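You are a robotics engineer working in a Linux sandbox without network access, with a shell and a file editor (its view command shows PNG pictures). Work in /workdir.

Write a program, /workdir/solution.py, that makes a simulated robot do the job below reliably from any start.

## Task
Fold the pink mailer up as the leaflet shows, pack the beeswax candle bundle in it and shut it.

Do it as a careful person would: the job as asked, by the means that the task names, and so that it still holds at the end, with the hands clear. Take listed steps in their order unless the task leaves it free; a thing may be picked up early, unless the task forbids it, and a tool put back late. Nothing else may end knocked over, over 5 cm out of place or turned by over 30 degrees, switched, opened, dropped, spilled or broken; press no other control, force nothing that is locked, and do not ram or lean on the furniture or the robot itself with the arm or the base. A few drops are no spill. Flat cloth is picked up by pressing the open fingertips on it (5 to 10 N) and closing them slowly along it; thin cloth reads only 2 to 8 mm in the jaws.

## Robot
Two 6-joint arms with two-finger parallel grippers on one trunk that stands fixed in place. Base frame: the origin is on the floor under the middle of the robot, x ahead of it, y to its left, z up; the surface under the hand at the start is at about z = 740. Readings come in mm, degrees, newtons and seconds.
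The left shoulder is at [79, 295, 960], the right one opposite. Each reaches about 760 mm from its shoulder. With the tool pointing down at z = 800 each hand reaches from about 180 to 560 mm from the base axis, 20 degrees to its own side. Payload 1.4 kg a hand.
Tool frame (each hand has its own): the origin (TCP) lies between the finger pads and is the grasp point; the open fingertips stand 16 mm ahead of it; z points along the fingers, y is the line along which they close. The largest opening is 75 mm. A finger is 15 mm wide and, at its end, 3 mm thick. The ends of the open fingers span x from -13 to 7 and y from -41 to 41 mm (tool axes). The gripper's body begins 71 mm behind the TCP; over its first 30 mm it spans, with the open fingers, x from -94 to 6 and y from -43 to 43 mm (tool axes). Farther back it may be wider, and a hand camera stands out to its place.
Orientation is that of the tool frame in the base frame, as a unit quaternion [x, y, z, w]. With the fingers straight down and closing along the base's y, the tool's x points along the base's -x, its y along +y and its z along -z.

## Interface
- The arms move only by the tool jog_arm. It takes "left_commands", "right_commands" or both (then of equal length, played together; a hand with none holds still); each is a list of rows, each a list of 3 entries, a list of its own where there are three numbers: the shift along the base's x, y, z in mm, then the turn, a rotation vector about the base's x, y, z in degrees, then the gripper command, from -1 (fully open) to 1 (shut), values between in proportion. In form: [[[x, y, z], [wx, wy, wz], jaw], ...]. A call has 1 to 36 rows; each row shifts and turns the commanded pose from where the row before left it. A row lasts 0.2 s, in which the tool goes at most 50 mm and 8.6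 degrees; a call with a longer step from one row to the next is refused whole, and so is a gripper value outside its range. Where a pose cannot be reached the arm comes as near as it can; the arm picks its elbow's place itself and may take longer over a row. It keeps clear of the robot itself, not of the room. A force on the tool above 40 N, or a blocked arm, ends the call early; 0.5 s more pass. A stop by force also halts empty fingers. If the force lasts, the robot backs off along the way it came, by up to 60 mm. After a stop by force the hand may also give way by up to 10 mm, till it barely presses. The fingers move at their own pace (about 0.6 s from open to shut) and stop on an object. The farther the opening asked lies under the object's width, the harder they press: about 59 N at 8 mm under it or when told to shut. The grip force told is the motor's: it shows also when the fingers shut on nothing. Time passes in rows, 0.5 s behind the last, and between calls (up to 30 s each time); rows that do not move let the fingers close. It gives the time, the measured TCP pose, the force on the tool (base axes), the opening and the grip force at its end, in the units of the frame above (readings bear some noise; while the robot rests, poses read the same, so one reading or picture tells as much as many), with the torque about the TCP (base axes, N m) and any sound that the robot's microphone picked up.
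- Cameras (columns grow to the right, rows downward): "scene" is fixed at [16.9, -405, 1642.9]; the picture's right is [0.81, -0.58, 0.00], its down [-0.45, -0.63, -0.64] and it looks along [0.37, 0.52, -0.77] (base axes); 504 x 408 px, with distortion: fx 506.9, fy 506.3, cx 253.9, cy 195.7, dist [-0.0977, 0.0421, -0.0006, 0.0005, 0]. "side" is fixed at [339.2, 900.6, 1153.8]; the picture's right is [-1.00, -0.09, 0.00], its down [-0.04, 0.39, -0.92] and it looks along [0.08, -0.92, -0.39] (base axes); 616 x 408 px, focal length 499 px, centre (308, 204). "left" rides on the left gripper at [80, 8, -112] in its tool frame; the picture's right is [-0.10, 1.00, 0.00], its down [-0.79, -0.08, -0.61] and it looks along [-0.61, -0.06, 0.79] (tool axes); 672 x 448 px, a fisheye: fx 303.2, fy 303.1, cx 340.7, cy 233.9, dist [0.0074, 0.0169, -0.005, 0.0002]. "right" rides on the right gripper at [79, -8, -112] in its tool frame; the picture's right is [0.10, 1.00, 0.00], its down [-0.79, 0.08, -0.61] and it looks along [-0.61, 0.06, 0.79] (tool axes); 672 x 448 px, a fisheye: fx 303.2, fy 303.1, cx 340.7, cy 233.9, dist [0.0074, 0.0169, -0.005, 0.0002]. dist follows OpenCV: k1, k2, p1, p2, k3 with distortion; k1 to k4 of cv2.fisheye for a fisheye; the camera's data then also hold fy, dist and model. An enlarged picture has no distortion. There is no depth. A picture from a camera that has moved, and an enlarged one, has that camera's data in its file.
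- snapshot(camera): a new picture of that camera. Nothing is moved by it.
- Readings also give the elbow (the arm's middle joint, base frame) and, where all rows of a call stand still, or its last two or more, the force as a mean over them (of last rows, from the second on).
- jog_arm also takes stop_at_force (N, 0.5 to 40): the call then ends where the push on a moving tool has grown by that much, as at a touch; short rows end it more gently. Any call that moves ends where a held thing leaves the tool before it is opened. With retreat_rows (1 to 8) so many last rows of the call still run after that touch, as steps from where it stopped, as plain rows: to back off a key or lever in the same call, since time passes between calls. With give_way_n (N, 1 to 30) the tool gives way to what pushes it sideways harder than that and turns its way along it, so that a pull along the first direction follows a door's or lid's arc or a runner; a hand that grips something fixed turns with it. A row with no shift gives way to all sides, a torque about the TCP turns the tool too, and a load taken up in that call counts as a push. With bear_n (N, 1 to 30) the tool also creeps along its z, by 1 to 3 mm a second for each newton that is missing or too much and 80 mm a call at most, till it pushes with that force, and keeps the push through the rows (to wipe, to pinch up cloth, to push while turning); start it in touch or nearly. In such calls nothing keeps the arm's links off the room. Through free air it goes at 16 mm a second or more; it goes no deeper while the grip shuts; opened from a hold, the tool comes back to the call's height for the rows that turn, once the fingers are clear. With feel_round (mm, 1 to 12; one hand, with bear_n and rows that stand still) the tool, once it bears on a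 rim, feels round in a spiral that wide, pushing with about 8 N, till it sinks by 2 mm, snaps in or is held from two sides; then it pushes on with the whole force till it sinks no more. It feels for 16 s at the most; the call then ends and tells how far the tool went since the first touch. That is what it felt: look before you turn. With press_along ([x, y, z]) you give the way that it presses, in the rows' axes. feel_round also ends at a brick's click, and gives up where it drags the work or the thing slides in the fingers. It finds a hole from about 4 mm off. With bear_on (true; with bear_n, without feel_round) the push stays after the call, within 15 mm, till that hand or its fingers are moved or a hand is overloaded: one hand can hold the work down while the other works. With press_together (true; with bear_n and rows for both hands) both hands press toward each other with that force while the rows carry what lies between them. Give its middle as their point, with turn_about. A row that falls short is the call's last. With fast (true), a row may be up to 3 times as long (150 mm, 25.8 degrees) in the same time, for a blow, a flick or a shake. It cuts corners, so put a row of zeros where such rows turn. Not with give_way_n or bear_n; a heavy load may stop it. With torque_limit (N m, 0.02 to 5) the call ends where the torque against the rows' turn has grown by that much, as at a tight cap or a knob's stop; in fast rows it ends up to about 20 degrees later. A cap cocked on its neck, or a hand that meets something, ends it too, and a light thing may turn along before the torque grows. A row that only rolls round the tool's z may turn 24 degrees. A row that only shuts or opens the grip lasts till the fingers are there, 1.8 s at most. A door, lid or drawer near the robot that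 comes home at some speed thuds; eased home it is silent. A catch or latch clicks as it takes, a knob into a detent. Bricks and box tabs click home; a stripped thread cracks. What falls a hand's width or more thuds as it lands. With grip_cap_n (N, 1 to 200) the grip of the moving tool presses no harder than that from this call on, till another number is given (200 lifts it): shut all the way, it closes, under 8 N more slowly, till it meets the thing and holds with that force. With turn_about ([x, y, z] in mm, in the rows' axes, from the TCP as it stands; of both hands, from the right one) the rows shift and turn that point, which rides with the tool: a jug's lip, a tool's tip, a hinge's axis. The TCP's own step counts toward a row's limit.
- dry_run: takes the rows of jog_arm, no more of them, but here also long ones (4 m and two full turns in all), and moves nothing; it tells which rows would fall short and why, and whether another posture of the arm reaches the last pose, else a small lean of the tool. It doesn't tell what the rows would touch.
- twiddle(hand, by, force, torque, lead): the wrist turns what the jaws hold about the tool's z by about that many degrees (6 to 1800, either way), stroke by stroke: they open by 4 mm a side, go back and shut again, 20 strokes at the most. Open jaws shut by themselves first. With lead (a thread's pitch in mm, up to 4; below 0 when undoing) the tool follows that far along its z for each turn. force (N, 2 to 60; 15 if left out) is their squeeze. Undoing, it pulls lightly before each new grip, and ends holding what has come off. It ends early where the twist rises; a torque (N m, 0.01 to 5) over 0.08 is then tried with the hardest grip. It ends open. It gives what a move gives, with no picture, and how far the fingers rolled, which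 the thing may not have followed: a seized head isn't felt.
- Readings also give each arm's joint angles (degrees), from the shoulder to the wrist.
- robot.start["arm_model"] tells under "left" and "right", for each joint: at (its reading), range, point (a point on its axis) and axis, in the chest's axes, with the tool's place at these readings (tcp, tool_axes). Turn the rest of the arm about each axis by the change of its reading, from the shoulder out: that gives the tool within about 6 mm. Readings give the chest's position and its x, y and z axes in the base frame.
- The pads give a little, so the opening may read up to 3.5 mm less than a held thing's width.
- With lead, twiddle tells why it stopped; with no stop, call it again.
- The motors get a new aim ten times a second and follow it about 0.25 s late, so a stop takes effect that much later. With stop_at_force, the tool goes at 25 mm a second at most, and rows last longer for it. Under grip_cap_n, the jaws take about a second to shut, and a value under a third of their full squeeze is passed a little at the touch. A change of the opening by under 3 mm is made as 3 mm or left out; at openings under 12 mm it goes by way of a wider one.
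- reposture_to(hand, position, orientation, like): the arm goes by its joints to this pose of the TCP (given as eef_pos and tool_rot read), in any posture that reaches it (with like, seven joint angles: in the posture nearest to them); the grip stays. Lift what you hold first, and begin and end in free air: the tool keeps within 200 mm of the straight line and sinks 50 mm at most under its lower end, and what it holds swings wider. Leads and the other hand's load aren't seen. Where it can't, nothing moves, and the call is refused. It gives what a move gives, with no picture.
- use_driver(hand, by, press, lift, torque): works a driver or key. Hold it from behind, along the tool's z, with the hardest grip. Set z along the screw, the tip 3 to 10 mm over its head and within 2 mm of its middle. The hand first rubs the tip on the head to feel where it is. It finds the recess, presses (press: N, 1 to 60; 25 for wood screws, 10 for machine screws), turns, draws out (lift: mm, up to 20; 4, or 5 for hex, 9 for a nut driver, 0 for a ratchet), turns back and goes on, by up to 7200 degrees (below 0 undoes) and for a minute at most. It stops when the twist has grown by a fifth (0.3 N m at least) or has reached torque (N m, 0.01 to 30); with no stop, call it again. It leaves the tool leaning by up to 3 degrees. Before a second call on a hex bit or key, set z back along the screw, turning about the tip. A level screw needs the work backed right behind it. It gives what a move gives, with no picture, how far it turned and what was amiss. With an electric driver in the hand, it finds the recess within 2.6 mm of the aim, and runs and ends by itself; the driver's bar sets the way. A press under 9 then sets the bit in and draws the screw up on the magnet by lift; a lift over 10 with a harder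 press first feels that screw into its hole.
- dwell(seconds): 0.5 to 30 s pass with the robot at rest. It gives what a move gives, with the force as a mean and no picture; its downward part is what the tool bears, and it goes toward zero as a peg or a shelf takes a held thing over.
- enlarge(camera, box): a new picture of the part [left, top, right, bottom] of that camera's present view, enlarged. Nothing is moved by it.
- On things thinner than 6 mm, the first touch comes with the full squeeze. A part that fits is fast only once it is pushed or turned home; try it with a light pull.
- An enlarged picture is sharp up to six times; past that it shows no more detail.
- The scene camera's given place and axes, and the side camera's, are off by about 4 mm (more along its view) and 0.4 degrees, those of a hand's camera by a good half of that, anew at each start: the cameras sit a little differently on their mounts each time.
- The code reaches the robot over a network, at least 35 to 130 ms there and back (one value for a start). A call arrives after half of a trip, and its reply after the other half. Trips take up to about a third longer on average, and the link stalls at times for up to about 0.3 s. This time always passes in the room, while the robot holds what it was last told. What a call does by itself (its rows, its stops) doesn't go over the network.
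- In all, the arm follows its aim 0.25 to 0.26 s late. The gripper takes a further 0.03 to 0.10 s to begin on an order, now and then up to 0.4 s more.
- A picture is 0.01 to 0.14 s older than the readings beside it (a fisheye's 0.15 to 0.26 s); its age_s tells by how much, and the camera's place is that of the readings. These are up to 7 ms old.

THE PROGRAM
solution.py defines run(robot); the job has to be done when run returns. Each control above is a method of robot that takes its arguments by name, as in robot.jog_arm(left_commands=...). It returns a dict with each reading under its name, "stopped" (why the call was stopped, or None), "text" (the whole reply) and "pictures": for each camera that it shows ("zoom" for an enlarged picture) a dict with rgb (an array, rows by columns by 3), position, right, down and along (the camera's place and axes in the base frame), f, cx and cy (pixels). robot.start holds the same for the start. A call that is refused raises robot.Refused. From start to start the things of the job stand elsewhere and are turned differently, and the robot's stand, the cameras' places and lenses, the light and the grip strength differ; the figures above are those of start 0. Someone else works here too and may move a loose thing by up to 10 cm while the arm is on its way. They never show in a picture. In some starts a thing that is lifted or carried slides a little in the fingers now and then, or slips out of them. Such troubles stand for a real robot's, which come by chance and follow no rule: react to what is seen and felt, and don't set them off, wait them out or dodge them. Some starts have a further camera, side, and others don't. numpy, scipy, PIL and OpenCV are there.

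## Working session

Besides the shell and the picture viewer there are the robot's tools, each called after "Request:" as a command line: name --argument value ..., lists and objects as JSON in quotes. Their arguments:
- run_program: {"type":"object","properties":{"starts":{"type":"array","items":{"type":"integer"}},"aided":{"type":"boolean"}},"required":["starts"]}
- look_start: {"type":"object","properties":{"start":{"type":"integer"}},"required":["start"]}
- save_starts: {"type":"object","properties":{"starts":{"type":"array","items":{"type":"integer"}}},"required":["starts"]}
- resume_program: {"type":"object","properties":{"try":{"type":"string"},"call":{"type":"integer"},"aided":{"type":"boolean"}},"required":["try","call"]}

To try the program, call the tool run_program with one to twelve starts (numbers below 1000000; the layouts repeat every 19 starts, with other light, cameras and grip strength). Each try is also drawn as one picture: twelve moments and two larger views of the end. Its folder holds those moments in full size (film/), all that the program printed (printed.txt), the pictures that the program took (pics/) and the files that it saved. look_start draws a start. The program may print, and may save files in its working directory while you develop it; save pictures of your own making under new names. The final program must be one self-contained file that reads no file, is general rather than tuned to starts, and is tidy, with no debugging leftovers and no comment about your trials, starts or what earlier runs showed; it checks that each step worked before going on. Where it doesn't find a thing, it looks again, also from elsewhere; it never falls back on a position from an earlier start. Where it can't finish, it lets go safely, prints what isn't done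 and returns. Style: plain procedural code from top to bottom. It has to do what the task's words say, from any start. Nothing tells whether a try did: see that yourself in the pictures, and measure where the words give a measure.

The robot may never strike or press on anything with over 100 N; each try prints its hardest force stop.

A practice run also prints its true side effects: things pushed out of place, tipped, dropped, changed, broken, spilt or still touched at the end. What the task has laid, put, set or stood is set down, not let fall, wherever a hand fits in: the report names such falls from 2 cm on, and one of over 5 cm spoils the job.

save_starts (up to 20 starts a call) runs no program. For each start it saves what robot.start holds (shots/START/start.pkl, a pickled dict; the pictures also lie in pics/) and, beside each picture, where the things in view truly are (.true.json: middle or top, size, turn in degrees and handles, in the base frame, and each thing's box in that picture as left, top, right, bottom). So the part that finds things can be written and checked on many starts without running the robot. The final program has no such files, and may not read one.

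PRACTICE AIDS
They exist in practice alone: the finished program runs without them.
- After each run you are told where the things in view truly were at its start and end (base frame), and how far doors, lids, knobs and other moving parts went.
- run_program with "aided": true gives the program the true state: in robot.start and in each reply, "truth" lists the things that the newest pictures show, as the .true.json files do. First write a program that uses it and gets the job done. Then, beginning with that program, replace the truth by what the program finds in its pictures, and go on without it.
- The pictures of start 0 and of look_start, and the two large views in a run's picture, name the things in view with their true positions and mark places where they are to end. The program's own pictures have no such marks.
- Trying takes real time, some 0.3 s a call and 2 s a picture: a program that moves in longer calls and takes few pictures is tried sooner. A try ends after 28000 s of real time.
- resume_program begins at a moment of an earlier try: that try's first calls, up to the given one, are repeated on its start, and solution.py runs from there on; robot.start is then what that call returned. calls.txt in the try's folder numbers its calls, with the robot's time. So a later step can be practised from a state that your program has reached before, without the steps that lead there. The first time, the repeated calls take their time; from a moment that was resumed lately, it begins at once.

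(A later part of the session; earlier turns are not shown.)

Request:
run_program --starts '[13]' --aided true

```text
start 13: the program ran to its end; ended at 1 s after 9 calls; force stops 0; side effects: none; picture: runs/003_start13/film.png
truly, at the start (base frame, mm): pink mailer middle [398.0, 123.0, 741.0], turned -82.0 degrees; beeswax candle bundle middle [503.0, -161.0, 757.0], turned 23.0 degrees; pink mailer inside top [402.0, 124.0, 743.0], turned -82.0 degrees; pink mailer left front ear middle [304.0, 227.0, 741.0], turned to -0.0 degrees (shut 90.0, open 0.0); pink mailer left outer wall middle [381.0, 244.0, 741.0], turned to -0.0 degrees (shut 90.0, open 0.0); pink mailer left wall top middle [377.0, 272.0, 741.0], turned to 0.0 degrees (shut 90.0, open 0.0); pink mailer left inner wall middle [373.0, 300.0, 741.0], turned to 0.0 degrees (shut 90.0, open 0.0); pink mailer front wall middle [320.0, 112.0, 741.0], turned to 0.0 degrees (shut 90.0, open 0.0); pink mailer left back ear middle [459.0, 249.0, 741.0], turned to 0.0 degrees (shut 90.0, open 0.0); pink mailer back wall middle [477.0, 135.0, 741.0], turned to -0.0 degrees (shut 90.0, open 0.0); pink mailer left lid wing middle [541.0, 248.0, 741.0], turned to 0.0 degrees (shut 90.0, open 0.0); pink mailer right front ear middle [337.0, -2.0, 741.0], turned to -0.0 degrees (shut 90.0, open 0.0); pink mailer lid middle [554.0, 146.0, 741.0], turned to -0.0 degrees (shut 90.0, open 0.0); pink mailer right outer wall middle [415.0, 3.0, 741.0], turned to -0.0 degrees (shut 90.0, open 0.0); pink mailer right back ear middle [492.0, 20.0, 741.0], turned to 0.0 degrees (shut 90.0, open 0.0); pink mailer right wall top middle [419.0, -25.0, 741.0], turned to 0.0 degrees (shut 90.0, open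 0.0)
truly, at the end (base frame, mm): pink mailer middle [398.0, 123.0, 741.0], turned -82.0 degrees; beeswax candle bundle middle [503.0, -161.0, 757.0], turned 23.0 degrees; pink mailer inside top [402.0, 124.0, 743.0], turned -82.0 degrees; pink mailer left front ear middle [304.0, 227.0, 741.0], turned to -0.0 degrees (shut 90.0, open 0.0); pink mailer left outer wall middle [381.0, 244.0, 741.0], turned to -0.0 degrees (shut 90.0, open 0.0); pink mailer left wall top middle [377.0, 272.0, 741.0], turned to 0.0 degrees (shut 90.0, open 0.0); pink mailer left inner wall middle [373.0, 300.0, 741.0], turned to 0.0 degrees (shut 90.0, open 0.0); pink mailer front wall middle [320.0, 112.0, 741.0], turned to 0.0 degrees (shut 90.0, open 0.0); pink mailer left back ear middle [459.0, 249.0, 741.0], turned to 0.0 degrees (shut 90.0, open 0.0); pink mailer back wall middle [477.0, 135.0, 741.0], turned to -0.0 degrees (shut 90.0, open 0.0); pink mailer left lid wing middle [541.0, 248.0, 741.0], turned to 0.0 degrees (shut 90.0, open 0.0); pink mailer right front ear middle [337.0, -2.0, 741.0], turned to -0.0 degrees (shut 90.0, open 0.0); pink mailer lid middle [554.0, 146.0, 741.0], turned to -0.0 degrees (shut 90.0, open 0.0); pink mailer right outer wall middle [415.0, 3.0, 741.0], turned to -0.0 degrees (shut 90.0, open 0.0); pink mailer right back ear middle [492.0, 20.0, 741.0], turned to 0.0 degrees (shut 90.0, open 0.0); pink mailer right wall top middle [419.0, -25.0, 741.0], turned to 0.0 degrees (shut 90.0, open 0.0)
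truly, parts that move: pink mailer left front ear turns from 90 (shut) to 0 (open) degrees: -0 at the start, -0 to -0 on the way, -0 at the end; pink mailer left outer wall turns from 90 (shut) to 0 (open) degrees: -0 at the start, -0 to -0 on the way, -0 at the end; pink mailer left wall top turns from 90 (shut) to 0 (open) degrees: 0 at the start, 0 to 0 on the way, 0 at the end; pink mailer left inner wall turns from 90 (shut) to 0 (open) degrees: 0 at the start, 0 to 0 on the way, 0 at the end; pink mailer front wall turns from 90 (shut) to 0 (open) degrees: 0 at the start, 0 to 0 on the way, 0 at the end; pink mailer left back ear turns from 90 (shut) to 0 (open) degrees: 0 at the start, 0 to 0 on the way, 0 at the end; pink mailer back wall turns from 90 (shut) to 0 (open) degrees: -0 at the start, -0 to -0 on the way, -0 at the end; pink mailer left lid wing turns from 90 (shut) to 0 (open) degrees: 0 at the start, 0 to 0 on the way, 0 at the end
```

```bash
cd /workdir; cat > mont.py <<'E'
import sys, cv2, numpy as np
# usage: mont.py out cols scale files...
out,cols,sc=sys.argv[1],int(sys.argv[2]),float(sys.argv[3])
ims=[cv2.imread(f) for f in sys.argv[4:]]
ims=[cv2.resize(x,None,fx=sc,fy=sc,interpolation=cv2.INTER_AREA if sc<1 else cv2.INTER_CUBIC) for x in ims]
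H=max(x.shape[0] for x in ims);W=max(x.shape[1] for x in ims)
rows=(len(ims)+cols-1)//cols
g=np.zeros((H*rows,W*cols,3),np.uint8)
for i,(x,f) in enumerate(zip(ims,sys.argv[4:])):
    cv2.putText(x,f.split('/')[-1][:-4],(4,14),0,0.45,(0,255,255),1)
    g[i//cols*H:i//cols*H+x.shape[0],i%cols*W:i%cols*W+x.shape[1]]=x
cv2.imwrite(out,g)
E
python3 mont.py m.png 3 1.2 runs/003_start13/pics/*zoom.png
```

```text
(no output)
```

View /workdir/m.png

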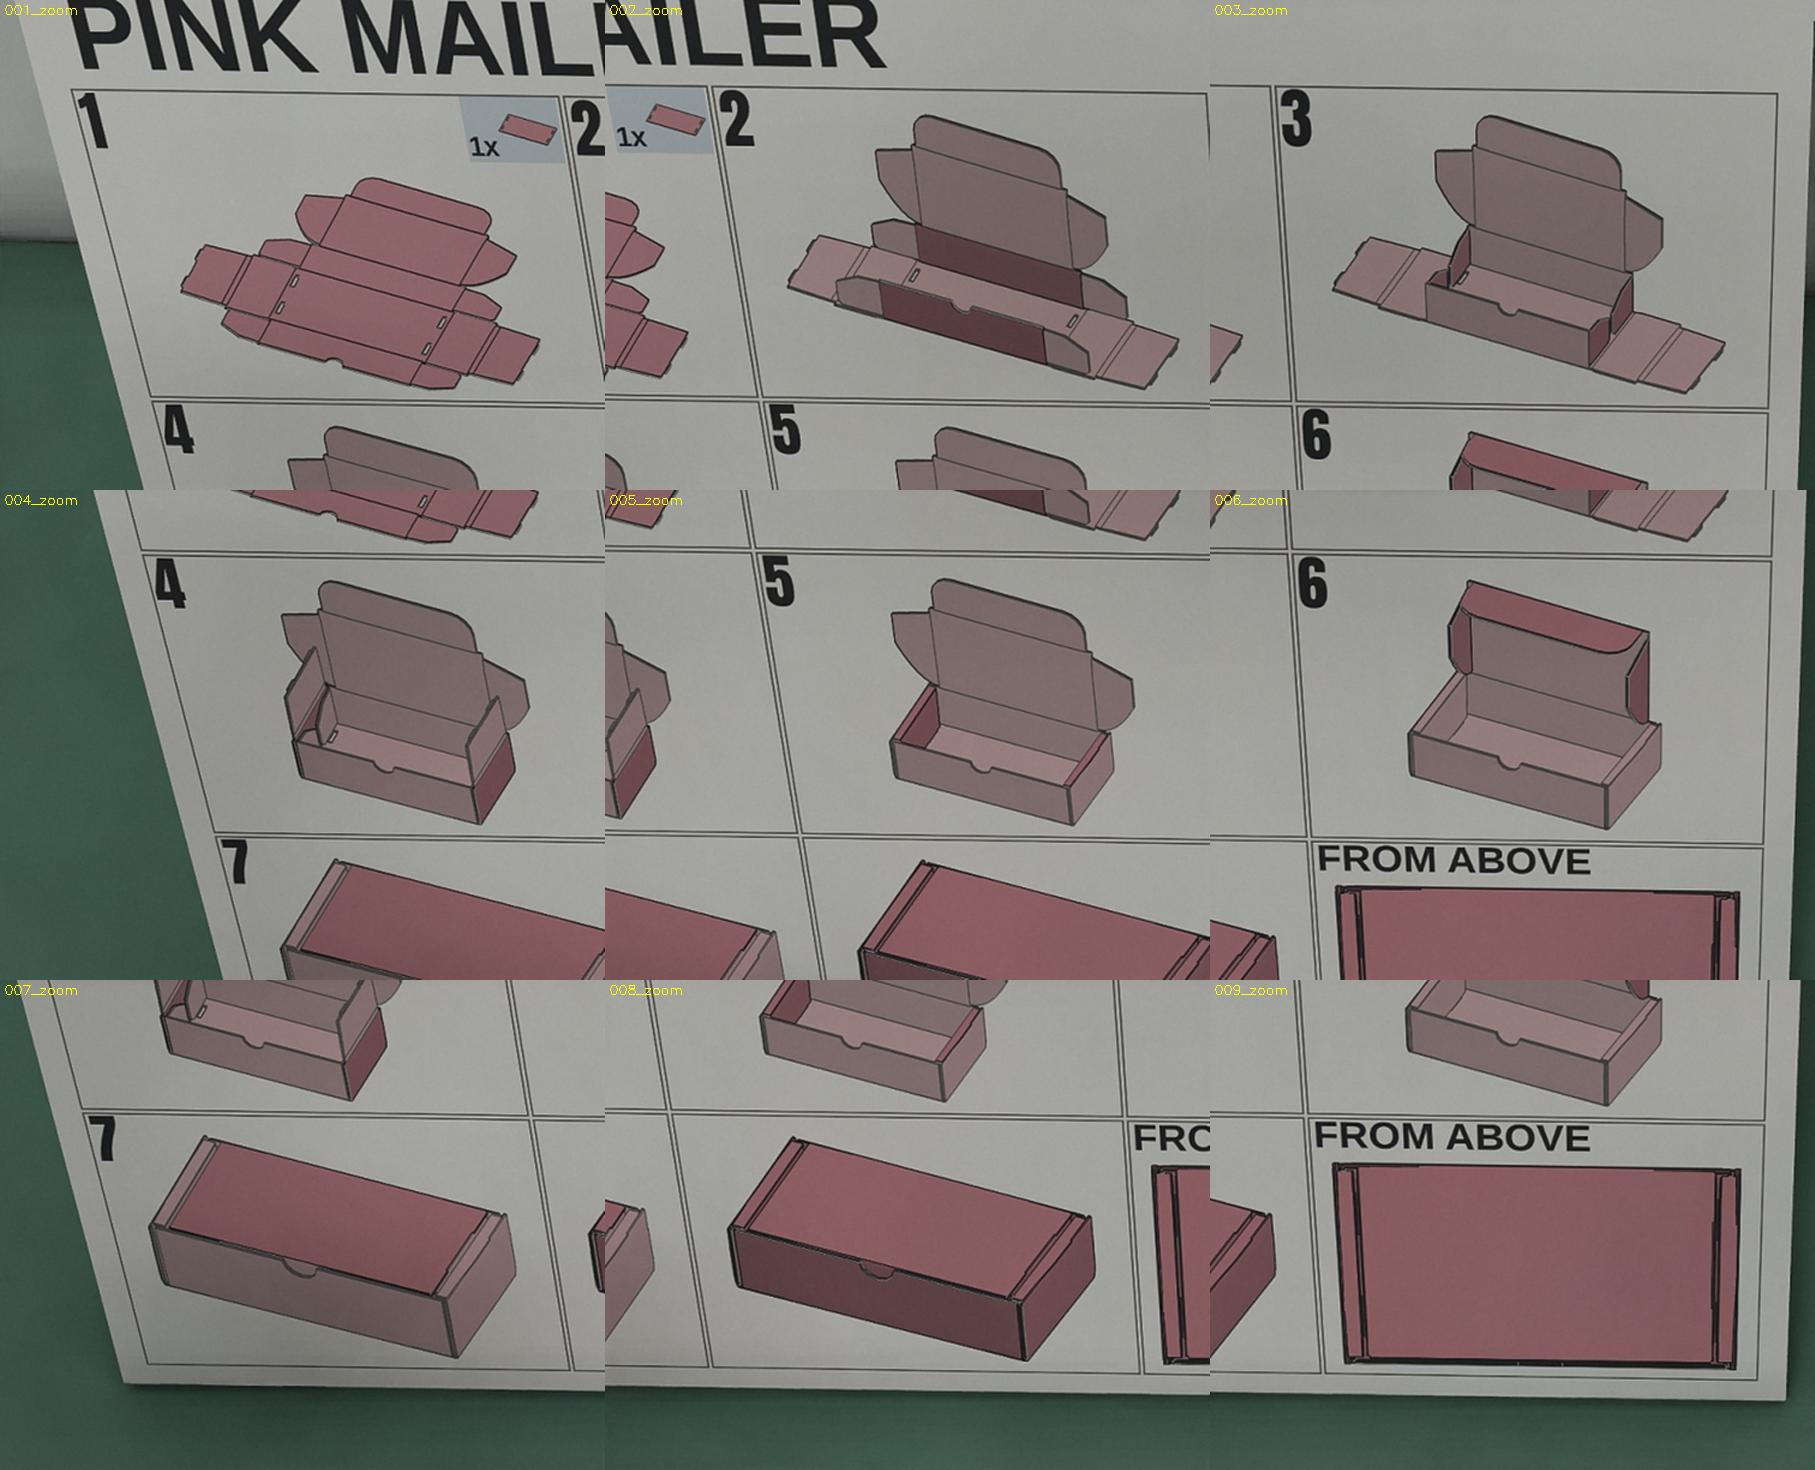

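```bash
cd /workdir
cat > solution.py <<'E'
import numpy as np, time
def show(r,h='left'):
    print(r['clock'],r[h+'_eef_pos'],r[h+'_tool_rot'],r[h+'_ft_force'],r[h+'_gripper_width'],r[h+'_joint angles'],r['stopped'],list(r.get('pictures',{})))
def run(robot):
    s=robot.start
    show(s)
    r=robot.jog_arm(left_commands=[[[0,0,-20],[0,0,0],-1]]*4)
    print(r['text']); print(r.keys())
    show(r)
    for k in range(3):
        r=robot.jog_arm(left_commands=[[[0,0,0],[0,0,0],-1]]*2); show(r)
    for d in ([2,0,0],[2,0,0],[2,0,0],[2,0,0],[-2,0,0],[-2,0,0],[-2,0,0],[-2,0,0],[0,30,0],[0,-30,0],[0,0,30],[0,0,-30],[30,0,0],[-30,0,0]):
        r=robot.jog_arm(left_commands=[[d,[0,0,0],-1]]); print(d,end=' ');show(r)
    print(robot.dry_run(left_commands=[[[400,0,0],[0,0,0],-1]])['text'])
    print(robot.dry_run(left_commands=[[[0,0,0],[0,0,170],-1]]))
    r=robot.snapshot(camera='side')
    print(r['text'],r.keys())
E
```

```text
(no output)
```

Request:
run_program --starts '[3]'

```text
start 3: the program ran to its end; ended at 15 s after 21 calls; force stops 0; side effects: none; picture: runs/004_start3/film.png
truly, at the start (base frame, mm): pink mailer middle [312.0, 102.0, 741.0], turned -91.0 degrees; beeswax candle bundle middle [433.0, -139.0, 757.0], turned 147.0 degrees; pink mailer inside top [316.0, 102.0, 743.0], turned -91.0 degrees; pink mailer left outer wall middle [313.0, 224.0, 741.0], turned to -0.0 degrees (shut 90.0, open 0.0); pink mailer left front ear middle [235.0, 219.0, 741.0], turned to -0.0 degrees (shut 90.0, open 0.0); pink mailer left wall top middle [313.0, 253.0, 741.0], turned to 0.0 degrees (shut 90.0, open 0.0); pink mailer front wall middle [232.0, 103.0, 741.0], turned to 0.0 degrees (shut 90.0, open 0.0); pink mailer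 left inner wall middle [314.0, 281.0, 741.0], turned to 0.0 degrees (shut 90.0, open 0.0); pink mailer left back ear middle [391.0, 217.0, 741.0], turned to 0.0 degrees (shut 90.0, open 0.0); pink mailer back wall middle [391.0, 101.0, 741.0], turned to -0.0 degrees (shut 90.0, open 0.0); pink mailer left lid wing middle [471.0, 203.0, 741.0], turned to 0.0 degrees (shut 90.0, open 0.0); pink mailer right front ear middle [232.0, -13.0, 741.0], turned to -0.0 degrees (shut 90.0, open 0.0); pink mailer right outer wall middle [310.0, -19.0, 741.0], turned to -0.0 degrees (shut 90.0, open 0.0); pink mailer lid middle [469.0, 100.0, 741.0], turned to -0.0 degrees (shut 90.0, open 0.0); pink mailer right back ear middle [388.0, -15.0, 741.0], turned to 0.0 degrees (shut 90.0, open 0.0); pink mailer right wall top middle [310.0, -48.0, 741.0], turned to 0.0 degrees (shut 90.0, open 0.0)
truly, at the end (base frame, mm): pink mailer middle [312.0, 102.0, 741.0], turned -91.0 degrees; beeswax candle bundle middle [433.0, -139.0, 757.0], turned 147.0 degrees; pink mailer inside top [316.0, 102.0, 743.0], turned -91.0 degrees; pink mailer left outer wall middle [313.0, 224.0, 741.0], turned to -0.0 degrees (shut 90.0, open 0.0); pink mailer left front ear middle [235.0, 219.0, 741.0], turned to -0.0 degrees (shut 90.0, open 0.0); pink mailer left wall top middle [313.0, 253.0, 741.0], turned to 0.0 degrees (shut 90.0, open 0.0); pink mailer front wall middle [232.0, 103.0, 741.0], turned to 0.0 degrees (shut 90.0, open 0.0); pink mailer left inner wall middle [314.0, 281.0, 741.0], turned to 0.0 degrees (shut 90.0, open 0.0); pink mailer left back ear middle [391.0, 217.0, 741.0], turned to 0.0 degrees (shut 90.0, open 0.0); pink mailer back wall middle [391.0, 101.0, 741.0],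 turned to -0.0 degrees (shut 90.0, open 0.0); pink mailer left lid wing middle [471.0, 203.0, 741.0], turned to 0.0 degrees (shut 90.0, open 0.0); pink mailer lid middle [469.0, 100.0, 741.0], turned to -0.0 degrees (shut 90.0, open 0.0); pink mailer right front ear middle [232.0, -13.0, 741.0], turned to -0.0 degrees (shut 90.0, open 0.0); pink mailer right outer wall middle [310.0, -19.0, 741.0], turned to -0.0 degrees (shut 90.0, open 0.0); pink mailer right back ear middle [388.0, -15.0, 741.0], turned to 0.0 degrees (shut 90.0, open 0.0); pink mailer right wall top middle [310.0, -48.0, 741.0], turned to 0.0 degrees (shut 90.0, open 0.0)
truly, parts that move: pink mailer left outer wall turns from 90 (shut) to 0 (open) degrees: -0 at the start, -0 to -0 on the way, -0 at the end; pink mailer left front ear turns from 90 (shut) to 0 (open) degrees: -0 at the start, -0 to -0 on the way, -0 at the end; pink mailer left wall top turns from 90 (shut) to 0 (open) degrees: 0 at the start, 0 to 0 on the way, 0 at the end; pink mailer front wall turns from 90 (shut) to 0 (open) degrees: 0 at the start, 0 to 0 on the way, 0 at the end; pink mailer left inner wall turns from 90 (shut) to 0 (open) degrees: 0 at the start, 0 to 0 on the way, 0 at the end; pink mailer left back ear turns from 90 (shut) to 0 (open) degrees: 0 at the start, 0 to 0 on the way, 0 at the end; pink mailer back wall turns from 90 (shut) to 0 (open) degrees: -0 at the start, -0 to -0 on the way, -0 at the end; pink mailer left lid wing turns from 90 (shut) to 0 (open) degrees: 0 at the start, 0 to 0 on the way, 0 at the end
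4, 0.005] [-1.2, -0.4, 1.0] 75.0 [24.7, 5.7, 0.0, 108.3, 64.8, 88.8, 24.6] None []
[2, 0, 0] 5.7 [286.6, 172.0, 935.7] [0.001, 1.0, -0.012, 0.003] [-2.3, 0.3, 0.7] 75.0 [24.7, 6.0, 0.0, 108.3, 64.8, 88.8, 24.6] None []
[2, 0, 0] 6.5 [286.5, 172.2, 933.9] [0.001, 1.0, -0.011, -0.001] [-2.6, 0.4, 0.0] 75.0 [24.6, 6.5, 0.0, 108.3, 64.8, 88.8, 24.5] None []
[2, 0, 0] 7.2 [286.4, 172.6, 931.8] [0.001, 1.0, -0.009, -0.004] [-4.1, 1.3, -1.0] 75.0 [24.6, 7.0, 0.0, 108.3, 64.8, 88.8, 24.5] None []
[-2, 0, 0] 8.0 [286.5, 172.5, 931.9] [0.001, 1.0, -0.01, -0.004] [-1.9, -0.4, 0.5] 75.0 [24.6, 6.9, 0.0, 108.3, 64.8, 88.8, 24.5] None []
[-2, 0, 0] 8.7 [286.4, 172.4, 932.1] [0.001, 1.0, -0.01, -0.004] [-0.1, 0.0, 0.9] 75.0 [24.6, 6.9, 0.0, 108.3, 64.8, 88.8, 24.5] None []
[-2, 0, 0] 9.5 [286.3, 172.1, 932.2] [0.001, 1.0, -0.01, -0.004] [0.7, -0.7, 2.3] 75.0 [24.7, 6.9, 0.0, 108.3, 64.8, 88.8, 24.6] None []
[-2, 0, 0] 10.2 [286.0, 172.0, 932.0] [0.002, 1.0, -0.01, -0.004] [2.1, -1.8, 2.1] 75.0 [24.8, 6.9, 0.0, 108.4, 64.8, 88.8, 24.6] None []
[0, 30, 0] 11.0 [285.1, 200.9, 928.1] [-0.008, 1.0, -0.006, -0.011] [3.0, -1.7, 1.2] 75.0 [19.4, 5.3, 0.0, 111.2, 64.5, 88.9, 20.4] None []
[0, -30, 0] 11.7 [277.9, 177.5, 929.6] [0.012, 1.0, -0.008, -0.008] [-3.4, 0.1, -1.8] 75.0 [24.6, 5.4, 0.0, 110.6, 64.4, 88.8, 23.1] None []
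[0, 0, 30] 12.5 [289.9, 171.8, 955.3] [0.007, 1.0, -0.015, 0.008] [-1.7, 1.9, -1.7] 75.0 [24.5, 5.4, 0.0, 104.4, 68.6, 88.8, 23.7] None []
[0, 0, -30] 13.2 [280.8, 175.7, 937.3] [0.007, 1.0, -0.009, -0.004] [0.5, 0.2, 2.5] 75.0 [24.6, 5.4, 0.0, 108.7, 65.9, 88.8, 23.8] None []
[30, 0, 0] 14.0 [310.6, 170.7, 932.2] [-0.001, 1.0, -0.012, 0.002] [-3.8, 0.6, -1.4] 75.0 [23.1, 11.0, 0.0, 103.4, 64.9, 88.8, 23.2] None []
[-30, 0, 0] 14.7 [286.3, 175.7, 927.6] [0.005, 1.0, -0.006, -0.012] [4.7, -1.2, 0.5] 75.0 [24.1, 7.7, 0.0, 108.6, 64.6, 88.8, 23.5] None []
left hand would fall short: row 1 (row 1: joint 4 at its end (1 is at the shoulder); short by 206.0 mm and 0.0 degrees; no clear posture reaches the last pose from here)
{'stopped': None, 'text': 'left hand would fall short: row 1 (row 1: joint 6 at its end (1 is at the shoulder); short by 1.0 mm and 73.0 degrees; no clear posture reaches the last pose from here)', 'left hand would fall short': 'row 1 (row 1: joint 6 at its end (1 is at the shoulder); short by 1.0 mm and 73.0 degrees; no clear posture reaches the last pose from here)', 'pictures': {}}
taken dict_keys(['stopped', 'text', 'taken', 'pictures'])
```

```bash
cd /workdir; cat runs/004*/printed.txt; ls runs/004*/pics; head -5 runs/004*/calls.txt; pip list 2>/dev/null
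```

```text
0.0 [285.7, 171.8, 1010.4] [0.003, 1.0, -0.011, 0.001] [-0.3, -0.6, 0.4] 75.0 [24.8, 5.5, 0.0, 91.9, 81.9, 88.8, 24.5] None ['scene', 'right', 'left', 'side']
clock: 1.4
left_eef_pos: [283.1, 173.3, 939.4]
left_tool_rot: [0.002, 1.0, -0.011, 0.0]
left_ft_force: [0.0, 0.8, 1.8]
left_wrist_torque: [0.03, 0.09, -0.03]
left_gripper_width: 75.0
left_finger_force: 0.0
left_joint angles: [24.7, 5.4, 0.0, 108.2, 65.9, 88.8, 24.6]
left_elbow: [101.1, 281.1, 1223.3]
right_eef_pos: [283.3, -436.0, 1010.8]
right_tool_rot: [0.008, 1.0, 0.002, -0.002]
right_ft_force: [0.7, 0.1, 0.2]
right_wrist_torque: [0.02, -0.03, -0.01]
right_gripper_width: 75.0
right_finger_force: 0.1
right_joint angles: [-27.1, 6.8, 0.0, 90.5, 83.1, 90.0, -26.2]
right_elbow: [105.9, -323.0, 1221.8]
left joints allow a turn about the tool's z of: [150.0, -90.0]
chest position: [-0.0, -0.1, 959.9]
chest axes: [[1.0, 0.0, 0.0], [0.0, 1.0, 0.0], [0.0, 0.0, 1.0]]
dict_keys(['stopped', 'text', 'clock', 'left_eef_pos', 'left_tool_rot', 'left_ft_force', 'left_wrist_torque', 'left_gripper_width', 'left_finger_force', 'left_joint angles', 'left_elbow', 'right_eef_pos', 'right_tool_rot', 'right_ft_force', 'right_wrist_torque', 'right_gripper_width', 'right_finger_force', 'right_joint angles', 'right_elbow', "left joints allow a turn about the tool's z of", 'chest position', 'chest axes', 'pictures'])
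1.4 [283.1, 173.3, 939.4] [0.002, 1.0, -0.011, 0.0] [0.0, 0.8, 1.8] 75.0 [24.7, 5.4, 0.0, 108.2, 65.9, 88.8, 24.6] None []
2.3 [286.7, 171.7, 938.5] [0.001, 1.0, -0.015, 0.008] [-0.2, -0.3, 1.8] 75.0 [24.7, 5.5, 0.0, 108.2, 64.8, 88.8, 24.6] None []
3.3 [286.7, 171.7, 938.4] [0.001, 1.0, -0.015, 0.007] [0.0, -0.1, 0.9] 75.0 [24.7, 5.5, 0.0, 108.3, 64.8, 88.8, 24.6] None []
4.2 [286.6, 171.7, 938.3] [0.001, 1.0, -0.015, 0.007] [-0.4, -0.3, 3.0] 75.0 [24.7, 5.5, 0.0, 108.3, 64.8, 88.8, 24.6] None []
[2, 0, 0] 5.0 [286.7, 171.6, 937.1] [0.002, 1.0, -0.014, 0.005] [-1.2, -0.4, 1.0] 75.0 [24.7, 5.7, 0.0, 108.3, 64.8, 88.8, 24.6] None []
[2, 0, 0] 5.7 [286.6, 172.0, 935.7] [0.001, 1.0, -0.012, 0.003] [-2.3, 0.3, 0.7] 75.0 [24.7, 6.0, 0.0, 108.3, 64.8, 88.8, 24.6] None []
[2, 0, 0] 6.5 [286.5, 172.2, 933.9] [0.001, 1.0, -0.011, -0.001] [-2.6, 0.4, 0.0] 75.0 [24.6, 6.5, 0.0, 108.3, 64.8, 88.8, 24.5] None []
[2, 0, 0] 7.2 [286.4, 172.6, 931.8] [0.001, 1.0, -0.009, -0.004] [-4.1, 1.3, -1.0] 75.0 [24.6, 7.0, 0.0, 108.3, 64.8, 88.8, 24.5] None []
[-2, 0, 0] 8.0 [286.5, 172.5, 931.9] [0.001, 1.0, -0.01, -0.004] [-1.9, -0.4, 0.5] 75.0 [24.6, 6.9, 0.0, 108.3, 64.8, 88.8, 24.5] None []
[-2, 0, 0] 8.7 [286.4, 172.4, 932.1] [0.001, 1.0, -0.01, -0.004] [-0.1, 0.0, 0.9] 75.0 [24.6, 6.9, 0.0, 108.3, 64.8, 88.8, 24.5] None []
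[-2, 0, 0] 9.5 [286.3, 172.1, 932.2] [0.001, 1.0, -0.01, -0.004] [0.7, -0.7, 2.3] 75.0 [24.7, 6.9, 0.0, 108.3, 64.8, 88.8, 24.6] None []
[-2, 0, 0] 10.2 [286.0, 172.0, 932.0] [0.002, 1.0, -0.01, -0.004] [2.1, -1.8, 2.1] 75.0 [24.8, 6.9, 0.0, 108.4, 64.8, 88.8, 24.6] None []
[0, 30, 0] 11.0 [285.1, 200.9, 928.1] [-0.008, 1.0, -0.006, -0.011] [3.0, -1.7, 1.2] 75.0 [19.4, 5.3, 0.0, 111.2, 64.5, 88.9, 20.4] None []
[0, -30, 0] 11.7 [277.9, 177.5, 929.6] [0.012, 1.0, -0.008, -0.008] [-3.4, 0.1, -1.8] 75.0 [24.6, 5.4, 0.0, 110.6, 64.4, 88.8, 23.1] None []
[0, 0, 30] 12.5 [289.9, 171.8, 955.3] [0.007, 1.0, -0.015, 0.008] [-1.7, 1.9, -1.7] 75.0 [24.5, 5.4, 0.0, 104.4, 68.6, 88.8, 23.7] None []
[0, 0, -30] 13.2 [280.8, 175.7, 937.3] [0.007, 1.0, -0.009, -0.004] [0.5, 0.2, 2.5] 75.0 [24.6, 5.4, 0.0, 108.7, 65.9, 88.8, 23.8] None []
[30, 0, 0] 14.0 [310.6, 170.7, 932.2] [-0.001, 1.0, -0.012, 0.002] [-3.8, 0.6, -1.4] 75.0 [23.1, 11.0, 0.0, 103.4, 64.9, 88.8, 23.2] None []
[-30, 0, 0] 14.7 [286.3, 175.7, 927.6] [0.005, 1.0, -0.006, -0.012] [4.7, -1.2, 0.5] 75.0 [24.1, 7.7, 0.0, 108.6, 64.6, 88.8, 23.5] None []
left hand would fall short: row 1 (row 1: joint 4 at its end (1 is at the shoulder); short by 206.0 mm and 0.0 degrees; no clear posture reaches the last pose from here)
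{'stopped': None, 'text': 'left hand would fall short: row 1 (row 1: joint 6 at its end (1 is at the shoulder); short by 1.0 mm and 73.0 degrees; no clear posture reaches the last pose from here)', 'left hand would fall short': 'row 1 (row 1: joint 6 at its end (1 is at the shoulder); short by 1.0 mm and 73.0 degrees; no clear posture reaches the last pose from here)', 'pictures': {}}
taken dict_keys(['stopped', 'text', 'taken', 'pictures'])
000_left.json
000_left.png
000_right.json
000_right.png
000_scene.json
000_scene.png
000_side.json
000_side.png
023_side.json
023_side.png
1 1.4 s jog_arm
2 2.3 s jog_arm
3 3.3 s jog_arm
4 4.2 s jog_arm
5 5.0 s jog_arm
```

```bash
cd /workdir; cat > solution.py <<'E'
import numpy as np, time, pickle
from scipy.spatial.transform import Rotation as Rot
def proj(p,X):
    d=np.asarray(X)-p['position']
    return p['cx']+p['f']*(d@p['right'])/(d@p['along']), p['cy']+p['f']*(d@p['down'])/(d@p['along'])
def run(robot):
    s=robot.start
    p=s['pictures']['side']
    def shot(r):
        X=np.array(r['left_eef_pos'])
        u,v=proj(p,X+[0,0,90])
        robot.enlarge(camera='side',box=[int(u-150),max(0,int(v-100)),int(u+150),int(v+100)])
        u,v=proj(p,X+[0,0,20])
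        robot.enlarge(camera='side',box=[int(u-60),int(v-40),int(u+60),int(v+40)])
        print(r['left_eef_pos'],r['left_tool_rot'],r['left_joint angles'])
    print({k:v for k,v in p.items() if k!='rgb'})
    r=robot.jog_arm(left_commands=[[[10,15,-15],[0,0,0],-1]]*8+[[[0,0,0],[0,0,0],-1]]*2)
    shot(r)
    r=robot.jog_arm(left_commands=[[[0,0,0],[0,0,0],1]]*5)
    shot(r)
    r=robot.jog_arm(left_commands=[[[0,0,0],[0,0,-7.5],1]]*12+[[[0,0,0],[0,0,0],1]]*2)
    shot(r)
    r=robot.jog_arm(left_commands=[[[0,0,0],[0,0,0],-1]]*5)
    shot(r)
    r=robot.jog_arm(left_commands=[[[0,0,0],[0,0,7.5],-1]]*24+[[[0,0,0],[0,0,0],-1]]*2)
    shot(r)
    r=robot.jog_arm(left_commands=[[[0,0,0],[0,0,0],1]]*5)
    shot(r)
E
```

```text
(no output)
```

Request:
run_program --starts '[3]'

```text
start 3: the program ran to its end; ended at 19 s after 18 calls; force stops 0; side effects: none; picture: runs/005_start3/film.png
truly, at the start (base frame, mm): pink mailer middle [312.0, 102.0, 741.0], turned -91.0 degrees; beeswax candle bundle middle [433.0, -139.0, 757.0], turned 147.0 degrees; pink mailer inside top [316.0, 102.0, 743.0], turned -91.0 degrees; pink mailer left outer wall middle [313.0, 224.0, 741.0], turned to -0.0 degrees (shut 90.0, open 0.0); pink mailer left front ear middle [235.0, 219.0, 741.0], turned to -0.0 degrees (shut 90.0, open 0.0); pink mailer left wall top middle [313.0, 253.0, 741.0], turned to 0.0 degrees (shut 90.0, open 0.0); pink mailer front wall middle [232.0, 103.0, 741.0], turned to 0.0 degrees (shut 90.0, open 0.0); pink mailer left inner wall middle [314.0, 281.0, 741.0], turned to 0.0 degrees (shut 90.0, open 0.0); pink mailer left back ear middle [391.0, 217.0, 741.0], turned to 0.0 degrees (shut 90.0, open 0.0); pink mailer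 back wall middle [391.0, 101.0, 741.0], turned to -0.0 degrees (shut 90.0, open 0.0); pink mailer left lid wing middle [471.0, 203.0, 741.0], turned to 0.0 degrees (shut 90.0, open 0.0); pink mailer right front ear middle [232.0, -13.0, 741.0], turned to -0.0 degrees (shut 90.0, open 0.0); pink mailer right outer wall middle [310.0, -19.0, 741.0], turned to -0.0 degrees (shut 90.0, open 0.0); pink mailer lid middle [469.0, 100.0, 741.0], turned to -0.0 degrees (shut 90.0, open 0.0); pink mailer right back ear middle [388.0, -15.0, 741.0], turned to 0.0 degrees (shut 90.0, open 0.0); pink mailer right wall top middle [310.0, -48.0, 741.0], turned to 0.0 degrees (shut 90.0, open 0.0)
truly, at the end (base frame, mm): pink mailer middle [312.0, 102.0, 741.0], turned -91.0 degrees; beeswax candle bundle middle [433.0, -139.0, 757.0], turned 147.0 degrees; pink mailer inside top [316.0, 102.0, 743.0], turned -91.0 degrees; pink mailer left inner wall middle [314.0, 281.0, 741.0], turned to 0.0 degrees (shut 90.0, open 0.0); pink mailer left wall top middle [313.0, 253.0, 741.0], turned to 0.0 degrees (shut 90.0, open 0.0); pink mailer left back ear middle [391.0, 217.0, 741.0], turned to 0.0 degrees (shut 90.0, open 0.0); pink mailer left outer wall middle [313.0, 224.0, 741.0], turned to -0.0 degrees (shut 90.0, open 0.0); pink mailer left lid wing middle [471.0, 203.0, 741.0], turned to 0.0 degrees (shut 90.0, open 0.0); pink mailer left front ear middle [235.0, 219.0, 741.0], turned to -0.0 degrees (shut 90.0, open 0.0); pink mailer back wall middle [391.0, 101.0, 741.0], turned to -0.0 degrees (shut 90.0, open 0.0); pink mailer lid middle [469.0, 100.0, 741.0], turned to -0.0 degrees (shut 90.0, open 0.0); pink mailer front wall middle [232.0, 103.0, 741.0], turned to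 0.0 degrees (shut 90.0, open 0.0); pink mailer tuck flap middle [543.0, 99.0, 741.0], turned to -0.0 degrees (shut 90.0, open 0.0); pink mailer right back ear middle [388.0, -15.0, 741.0], turned to 0.0 degrees (shut 90.0, open 0.0); pink mailer right lid wing middle [469.0, -3.0, 741.0], turned to 0.0 degrees (shut 90.0, open 0.0); pink mailer right outer wall middle [310.0, -19.0, 741.0], turned to -0.0 degrees (shut 90.0, open 0.0)
truly, parts that move: pink mailer left outer wall turns from 90 (shut) to 0 (open) degrees: -0 at the start, -0 to -0 on the way, -0 at the end; pink mailer left front ear turns from 90 (shut) to 0 (open) degrees: -0 at the start, -0 to -0 on the way, -0 at the end; pink mailer left wall top turns from 90 (shut) to 0 (open) degrees: 0 at the start, 0 to 0 on the way, 0 at the end; pink mailer front wall turns from 90 (shut) to 0 (open) degrees: 0 at the start, 0 to 0 on the way, 0 at the end; pink mailer left inner wall turns from 90 (shut) to 0 (open) degrees: 0 at the start, 0 to 0 on the way, 0 at the end; pink mailer left back ear turns from 90 (shut) to 0 (open) degrees: 0 at the start, 0 to 0 on the way, 0 at the end; pink mailer back wall turns from 90 (shut) to 0 (open) degrees: -0 at the start, -0 to -0 on the way, -0 at the end; pink mailer left lid wing turns from 90 (shut) to 0 (open) degrees: 0 at the start, 0 to 0 on the way, 0 at the end
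{'position': array([ 367.1,  845.4, 1087. ]), 'right': array([-0.9994, -0.0359,  0.    ]), 'down': array([-0.0104,  0.2904, -0.9568]), 'along': array([ 0.0343, -0.9562, -0.2906]), 'f': 506.6, 'cx': 308.0, 'cy': 204.0, 'age_s': 0.026}
[364.8, 291.4, 897.9] [-0.001, 1.0, -0.008, 0.006] [1.0, 18.6, 0.0, 101.7, 59.1, 89.1, 1.1]
[365.5, 291.8, 897.7] [0.002, 1.0, -0.008, 0.007] [0.9, 18.6, 0.0, 101.7, 58.9, 89.1, 0.7]
[363.7, 293.8, 885.2] [0.699, 0.714, -0.021, -0.017] [8.9, 14.5, 0.0, 110.3, 58.2, 89.2, -79.9]
[363.8, 293.5, 885.1] [0.702, 0.712, -0.021, -0.017] [9.0, 14.5, 0.0, 110.3, 58.2, 89.2, -80.2]
[364.0, 287.9, 885.9] [-0.697, 0.717, -0.002, -0.007] [-6.4, 11.9, 0.0, 113.4, 55.2, 89.3, 82.1]
[364.1, 288.0, 885.7] [-0.698, 0.716, -0.003, -0.007] [-6.4, 11.8, 0.0, 113.6, 55.0, 89.3, 82.1]
```

```bash
cd /workdir; cat runs/005*/printed.txt; ls runs/005*/pics/*zoom.png;  python3 mont.py m.png 4 0.8 runs/005*/pics/*zoom.png
```

```text
{'position': array([ 367.1,  845.4, 1087. ]), 'right': array([-0.9994, -0.0359,  0.    ]), 'down': array([-0.0104,  0.2904, -0.9568]), 'along': array([ 0.0343, -0.9562, -0.2906]), 'f': 506.6, 'cx': 308.0, 'cy': 204.0, 'age_s': 0.026}
[364.8, 291.4, 897.9] [-0.001, 1.0, -0.008, 0.006] [1.0, 18.6, 0.0, 101.7, 59.1, 89.1, 1.1]
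[365.5, 291.8, 897.7] [0.002, 1.0, -0.008, 0.007] [0.9, 18.6, 0.0, 101.7, 58.9, 89.1, 0.7]
[363.7, 293.8, 885.2] [0.699, 0.714, -0.021, -0.017] [8.9, 14.5, 0.0, 110.3, 58.2, 89.2, -79.9]
[363.8, 293.5, 885.1] [0.702, 0.712, -0.021, -0.017] [9.0, 14.5, 0.0, 110.3, 58.2, 89.2, -80.2]
[364.0, 287.9, 885.9] [-0.697, 0.717, -0.002, -0.007] [-6.4, 11.9, 0.0, 113.4, 55.2, 89.3, 82.1]
[364.1, 288.0, 885.7] [-0.698, 0.716, -0.003, -0.007] [-6.4, 11.8, 0.0, 113.6, 55.0, 89.3, 82.1]
runs/005_start3/pics/002_zoom.png
runs/005_start3/pics/003_zoom.png
runs/005_start3/pics/005_zoom.png
runs/005_start3/pics/006_zoom.png
runs/005_start3/pics/009_zoom.png
runs/005_start3/pics/010_zoom.png
runs/005_start3/pics/012_zoom.png
runs/005_start3/pics/013_zoom.png
runs/005_start3/pics/016_zoom.png
runs/005_start3/pics/017_zoom.png
runs/005_start3/pics/019_zoom.png
runs/005_start3/pics/020_zoom.png
```

View /workdir/m.png

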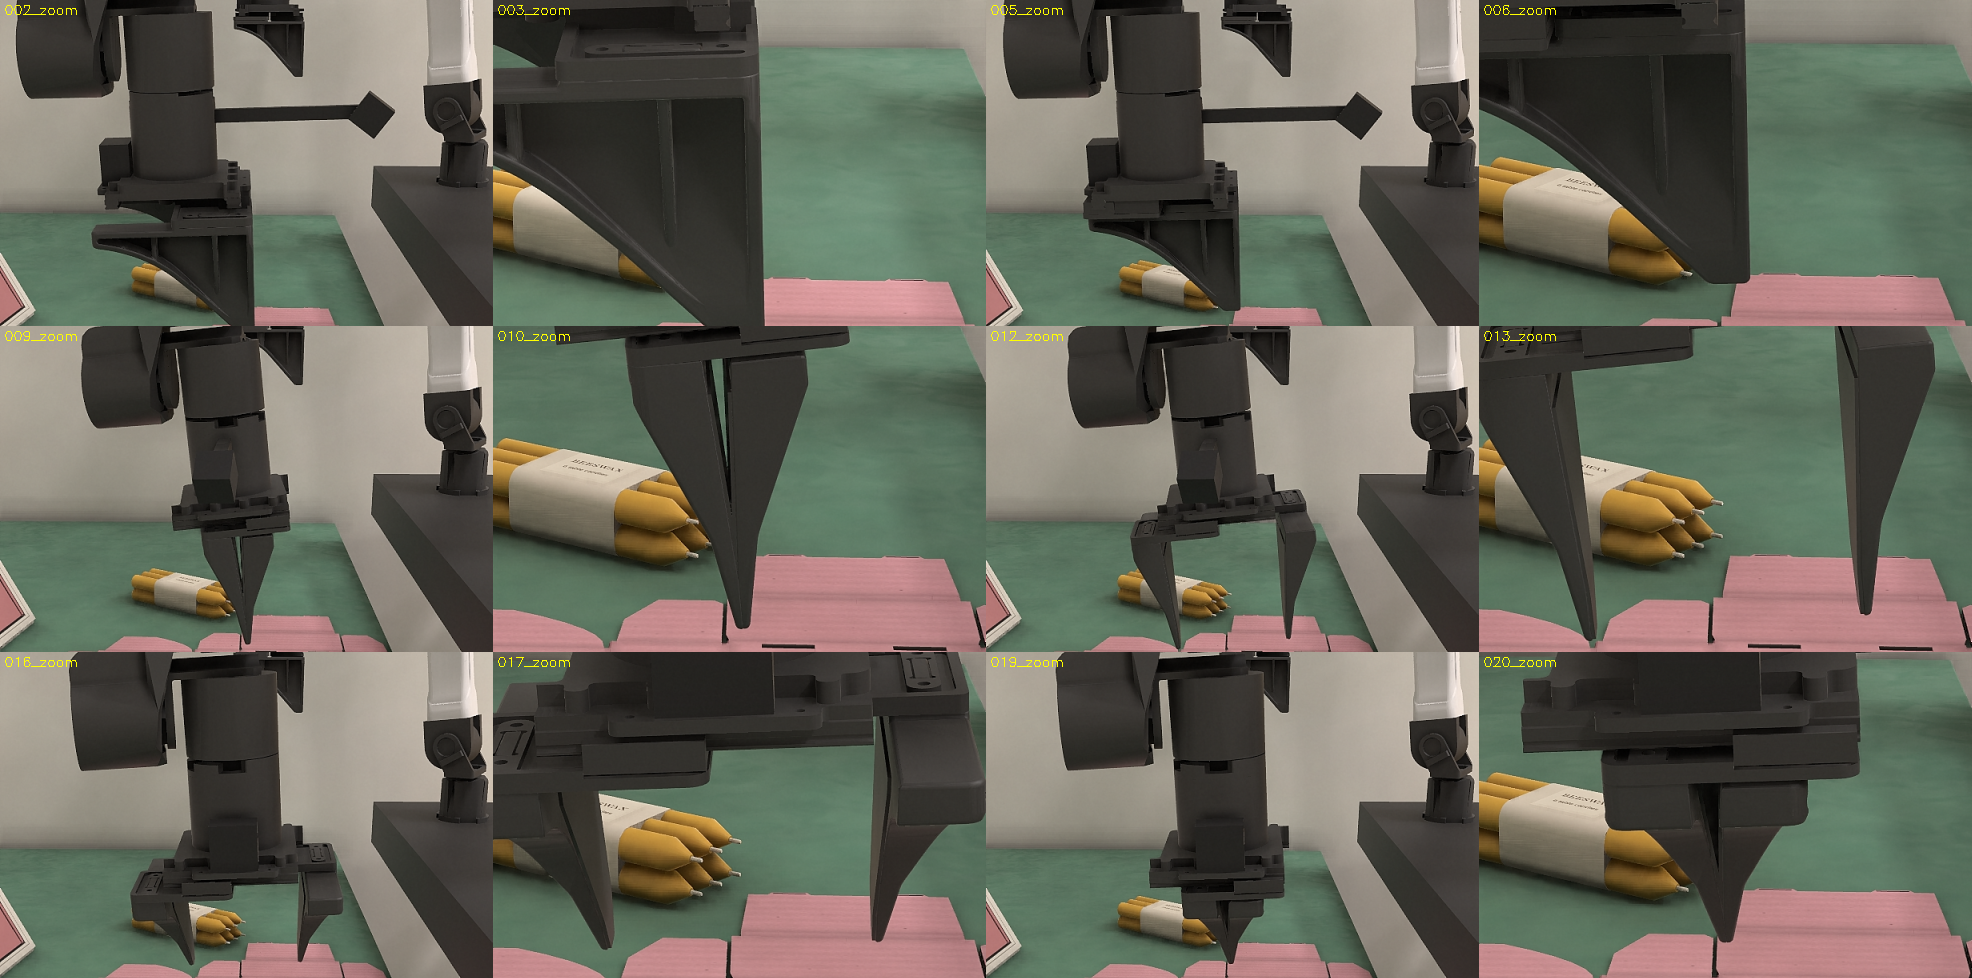

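```bash
cd /workdir; cat > geo.py <<'E'
import json, numpy as np, collections
D=collections.defaultdict(list)
for i in range(19):
    T={}
    for c in ['scene','left','right','side']:
        for t in json.load(open(f'shots/{i}/pics/000_{c}.true.json'))['things']: T[t['name']]=t
    m=T['pink mailer']; c=np.array(m['centre'][:2])
    # refine yaw by symmetry
    best=None
    for y in np.arange(m['yaw']-.5,m['yaw']+.51,.02):
        a=np.radians(y);R=np.array([[np.cos(a),np.sin(a)],[-np.sin(a),np.cos(a)]])
        e=0
        for k,t in T.items():
            if 'pivot' not in t: continue
            for key in('centre','pivot'):
                p=R@(np.array(t[key][:2])-c)
                if k[12:] in('back wall','front wall','lid','tuck flap'): e+=p[0]**2
                if 'wall' in k and ('left' in k or 'right' in k): e+=p[1]**2
        if best is None or e<best[0]: best=(e,R,y)
    R=best[1]; print(i,round(best[2],2),end='; ')
    for k,t in T.items():
        if 'pivot' in t:
            D[k[12:]].append(np.r_[R@(np.array(t['centre'][:2])-c),R@(np.array(t['pivot'][:2])-c),R@(np.array(t.get('handles',[t['centre']])[0][:2])-c),t['pivot'][2]])
print()
for k,v in D.items(): print(k,len(v),np.round(np.mean(v,0),1))
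E
python3 geo.py
cat > solution.py <<'E'
import numpy as np, time, pickle
def proj(p,X):
    d=np.asarray(X)-p['position']
    return p['cx']+p['f']*(d@p['right'])/(d@p['along']), p['cy']+p['f']*(d@p['down'])/(d@p['along'])
def run(robot):
    s=robot.start
    p=s['pictures']['scene']
    r=robot.jog_arm(left_commands=[[[-5,30,0],[0,0,0],-1]]*10)
    m=s['truth'][0]; c=np.array(m['centre']); a=np.radians(m['yaw']); U=np.array([np.cos(a),np.sin(a),0]); V=np.array([-np.sin(a),np.cos(a),0])
    for (x,y) in [(-130,-40),(0,-40),(130,-40),(-130,70),(0,70),(130,70),(-70,185),(70,185)]:
        u,v=proj(p,c+x*U+y*V)
        robot.enlarge(camera='scene',box=[int(u-50),int(v-40),int(u+50),int(v+41)])
E
```

```text
0 -23.12; 1 -117.24; 2 -139.06; 3 -90.62; 4 -75.34; 5 -106.08; 6 -89.62; 7 -13.02; 8 -69.68; 9 -146.94; 10 -145.32; 11 -67.24; 12 -95.66; 13 -81.94; 14 -118.08; 15 -48.58; 16 -58.86; 17 -58.6; 18 -62.12; 
left outer wall 19 [-1.217e+02 -0.000e+00 -9.570e+01  1.000e-01 -1.217e+02 -0.000e+00
  7.410e+02]
left wall top 18 [-1.504e+02 -2.000e-01 -1.468e+02 -1.000e-01 -1.504e+02 -2.000e-01
  7.410e+02]
left inner wall 17 [-1.787e+02  1.000e-01 -1.537e+02 -1.000e-01 -1.958e+02  1.000e-01
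  7.410e+02]
left back ear 18 [-115.8   78.1  -92.4   80.2 -134.4   74.2  741. ]
left front ear 18 [-115.8  -78.2  -92.5  -80.2 -134.4  -74.3  741. ]
back wall 19 [ -0.   79.6  -0.   54.   -0.   79.6 741. ]
front wall 18 [-1.00e-01 -7.93e+01 -1.00e-01 -5.39e+01 -1.00e-01 -7.93e+01  7.41e+02]
left lid wing 11 [-103.   158.7  -84.7  155.9 -118.7  170.3  741. ]
lid 18 [-1.000e-01  1.575e+02 -1.000e-01  1.049e+02 -1.000e-01  1.575e+02
  7.410e+02]
right outer wall 19 [ 1.216e+02  0.000e+00  9.570e+01 -1.000e-01  1.216e+02  0.000e+00
  7.410e+02]
right back ear 19 [115.9  78.2  92.4  80.1 134.4  74.1 741. ]
right front ear 16 [115.7 -78.2  92.3 -80.2 134.2 -74.4 741. ]
tuck flap 6 [ 2.000e-01  2.318e+02 -1.000e-01  2.097e+02 -1.000e-01  2.457e+02
  7.410e+02]
right lid wing 8 [102.8 158.6  84.5 156.  118.5 170.4 741. ]
right wall top 14 [150.3   0.  146.6  -0.  150.3   0.  741. ]
right inner wall 9 [ 1.787e+02 -1.000e-01  1.538e+02 -2.000e-01  1.960e+02 -1.000e-01
  7.410e+02]
```

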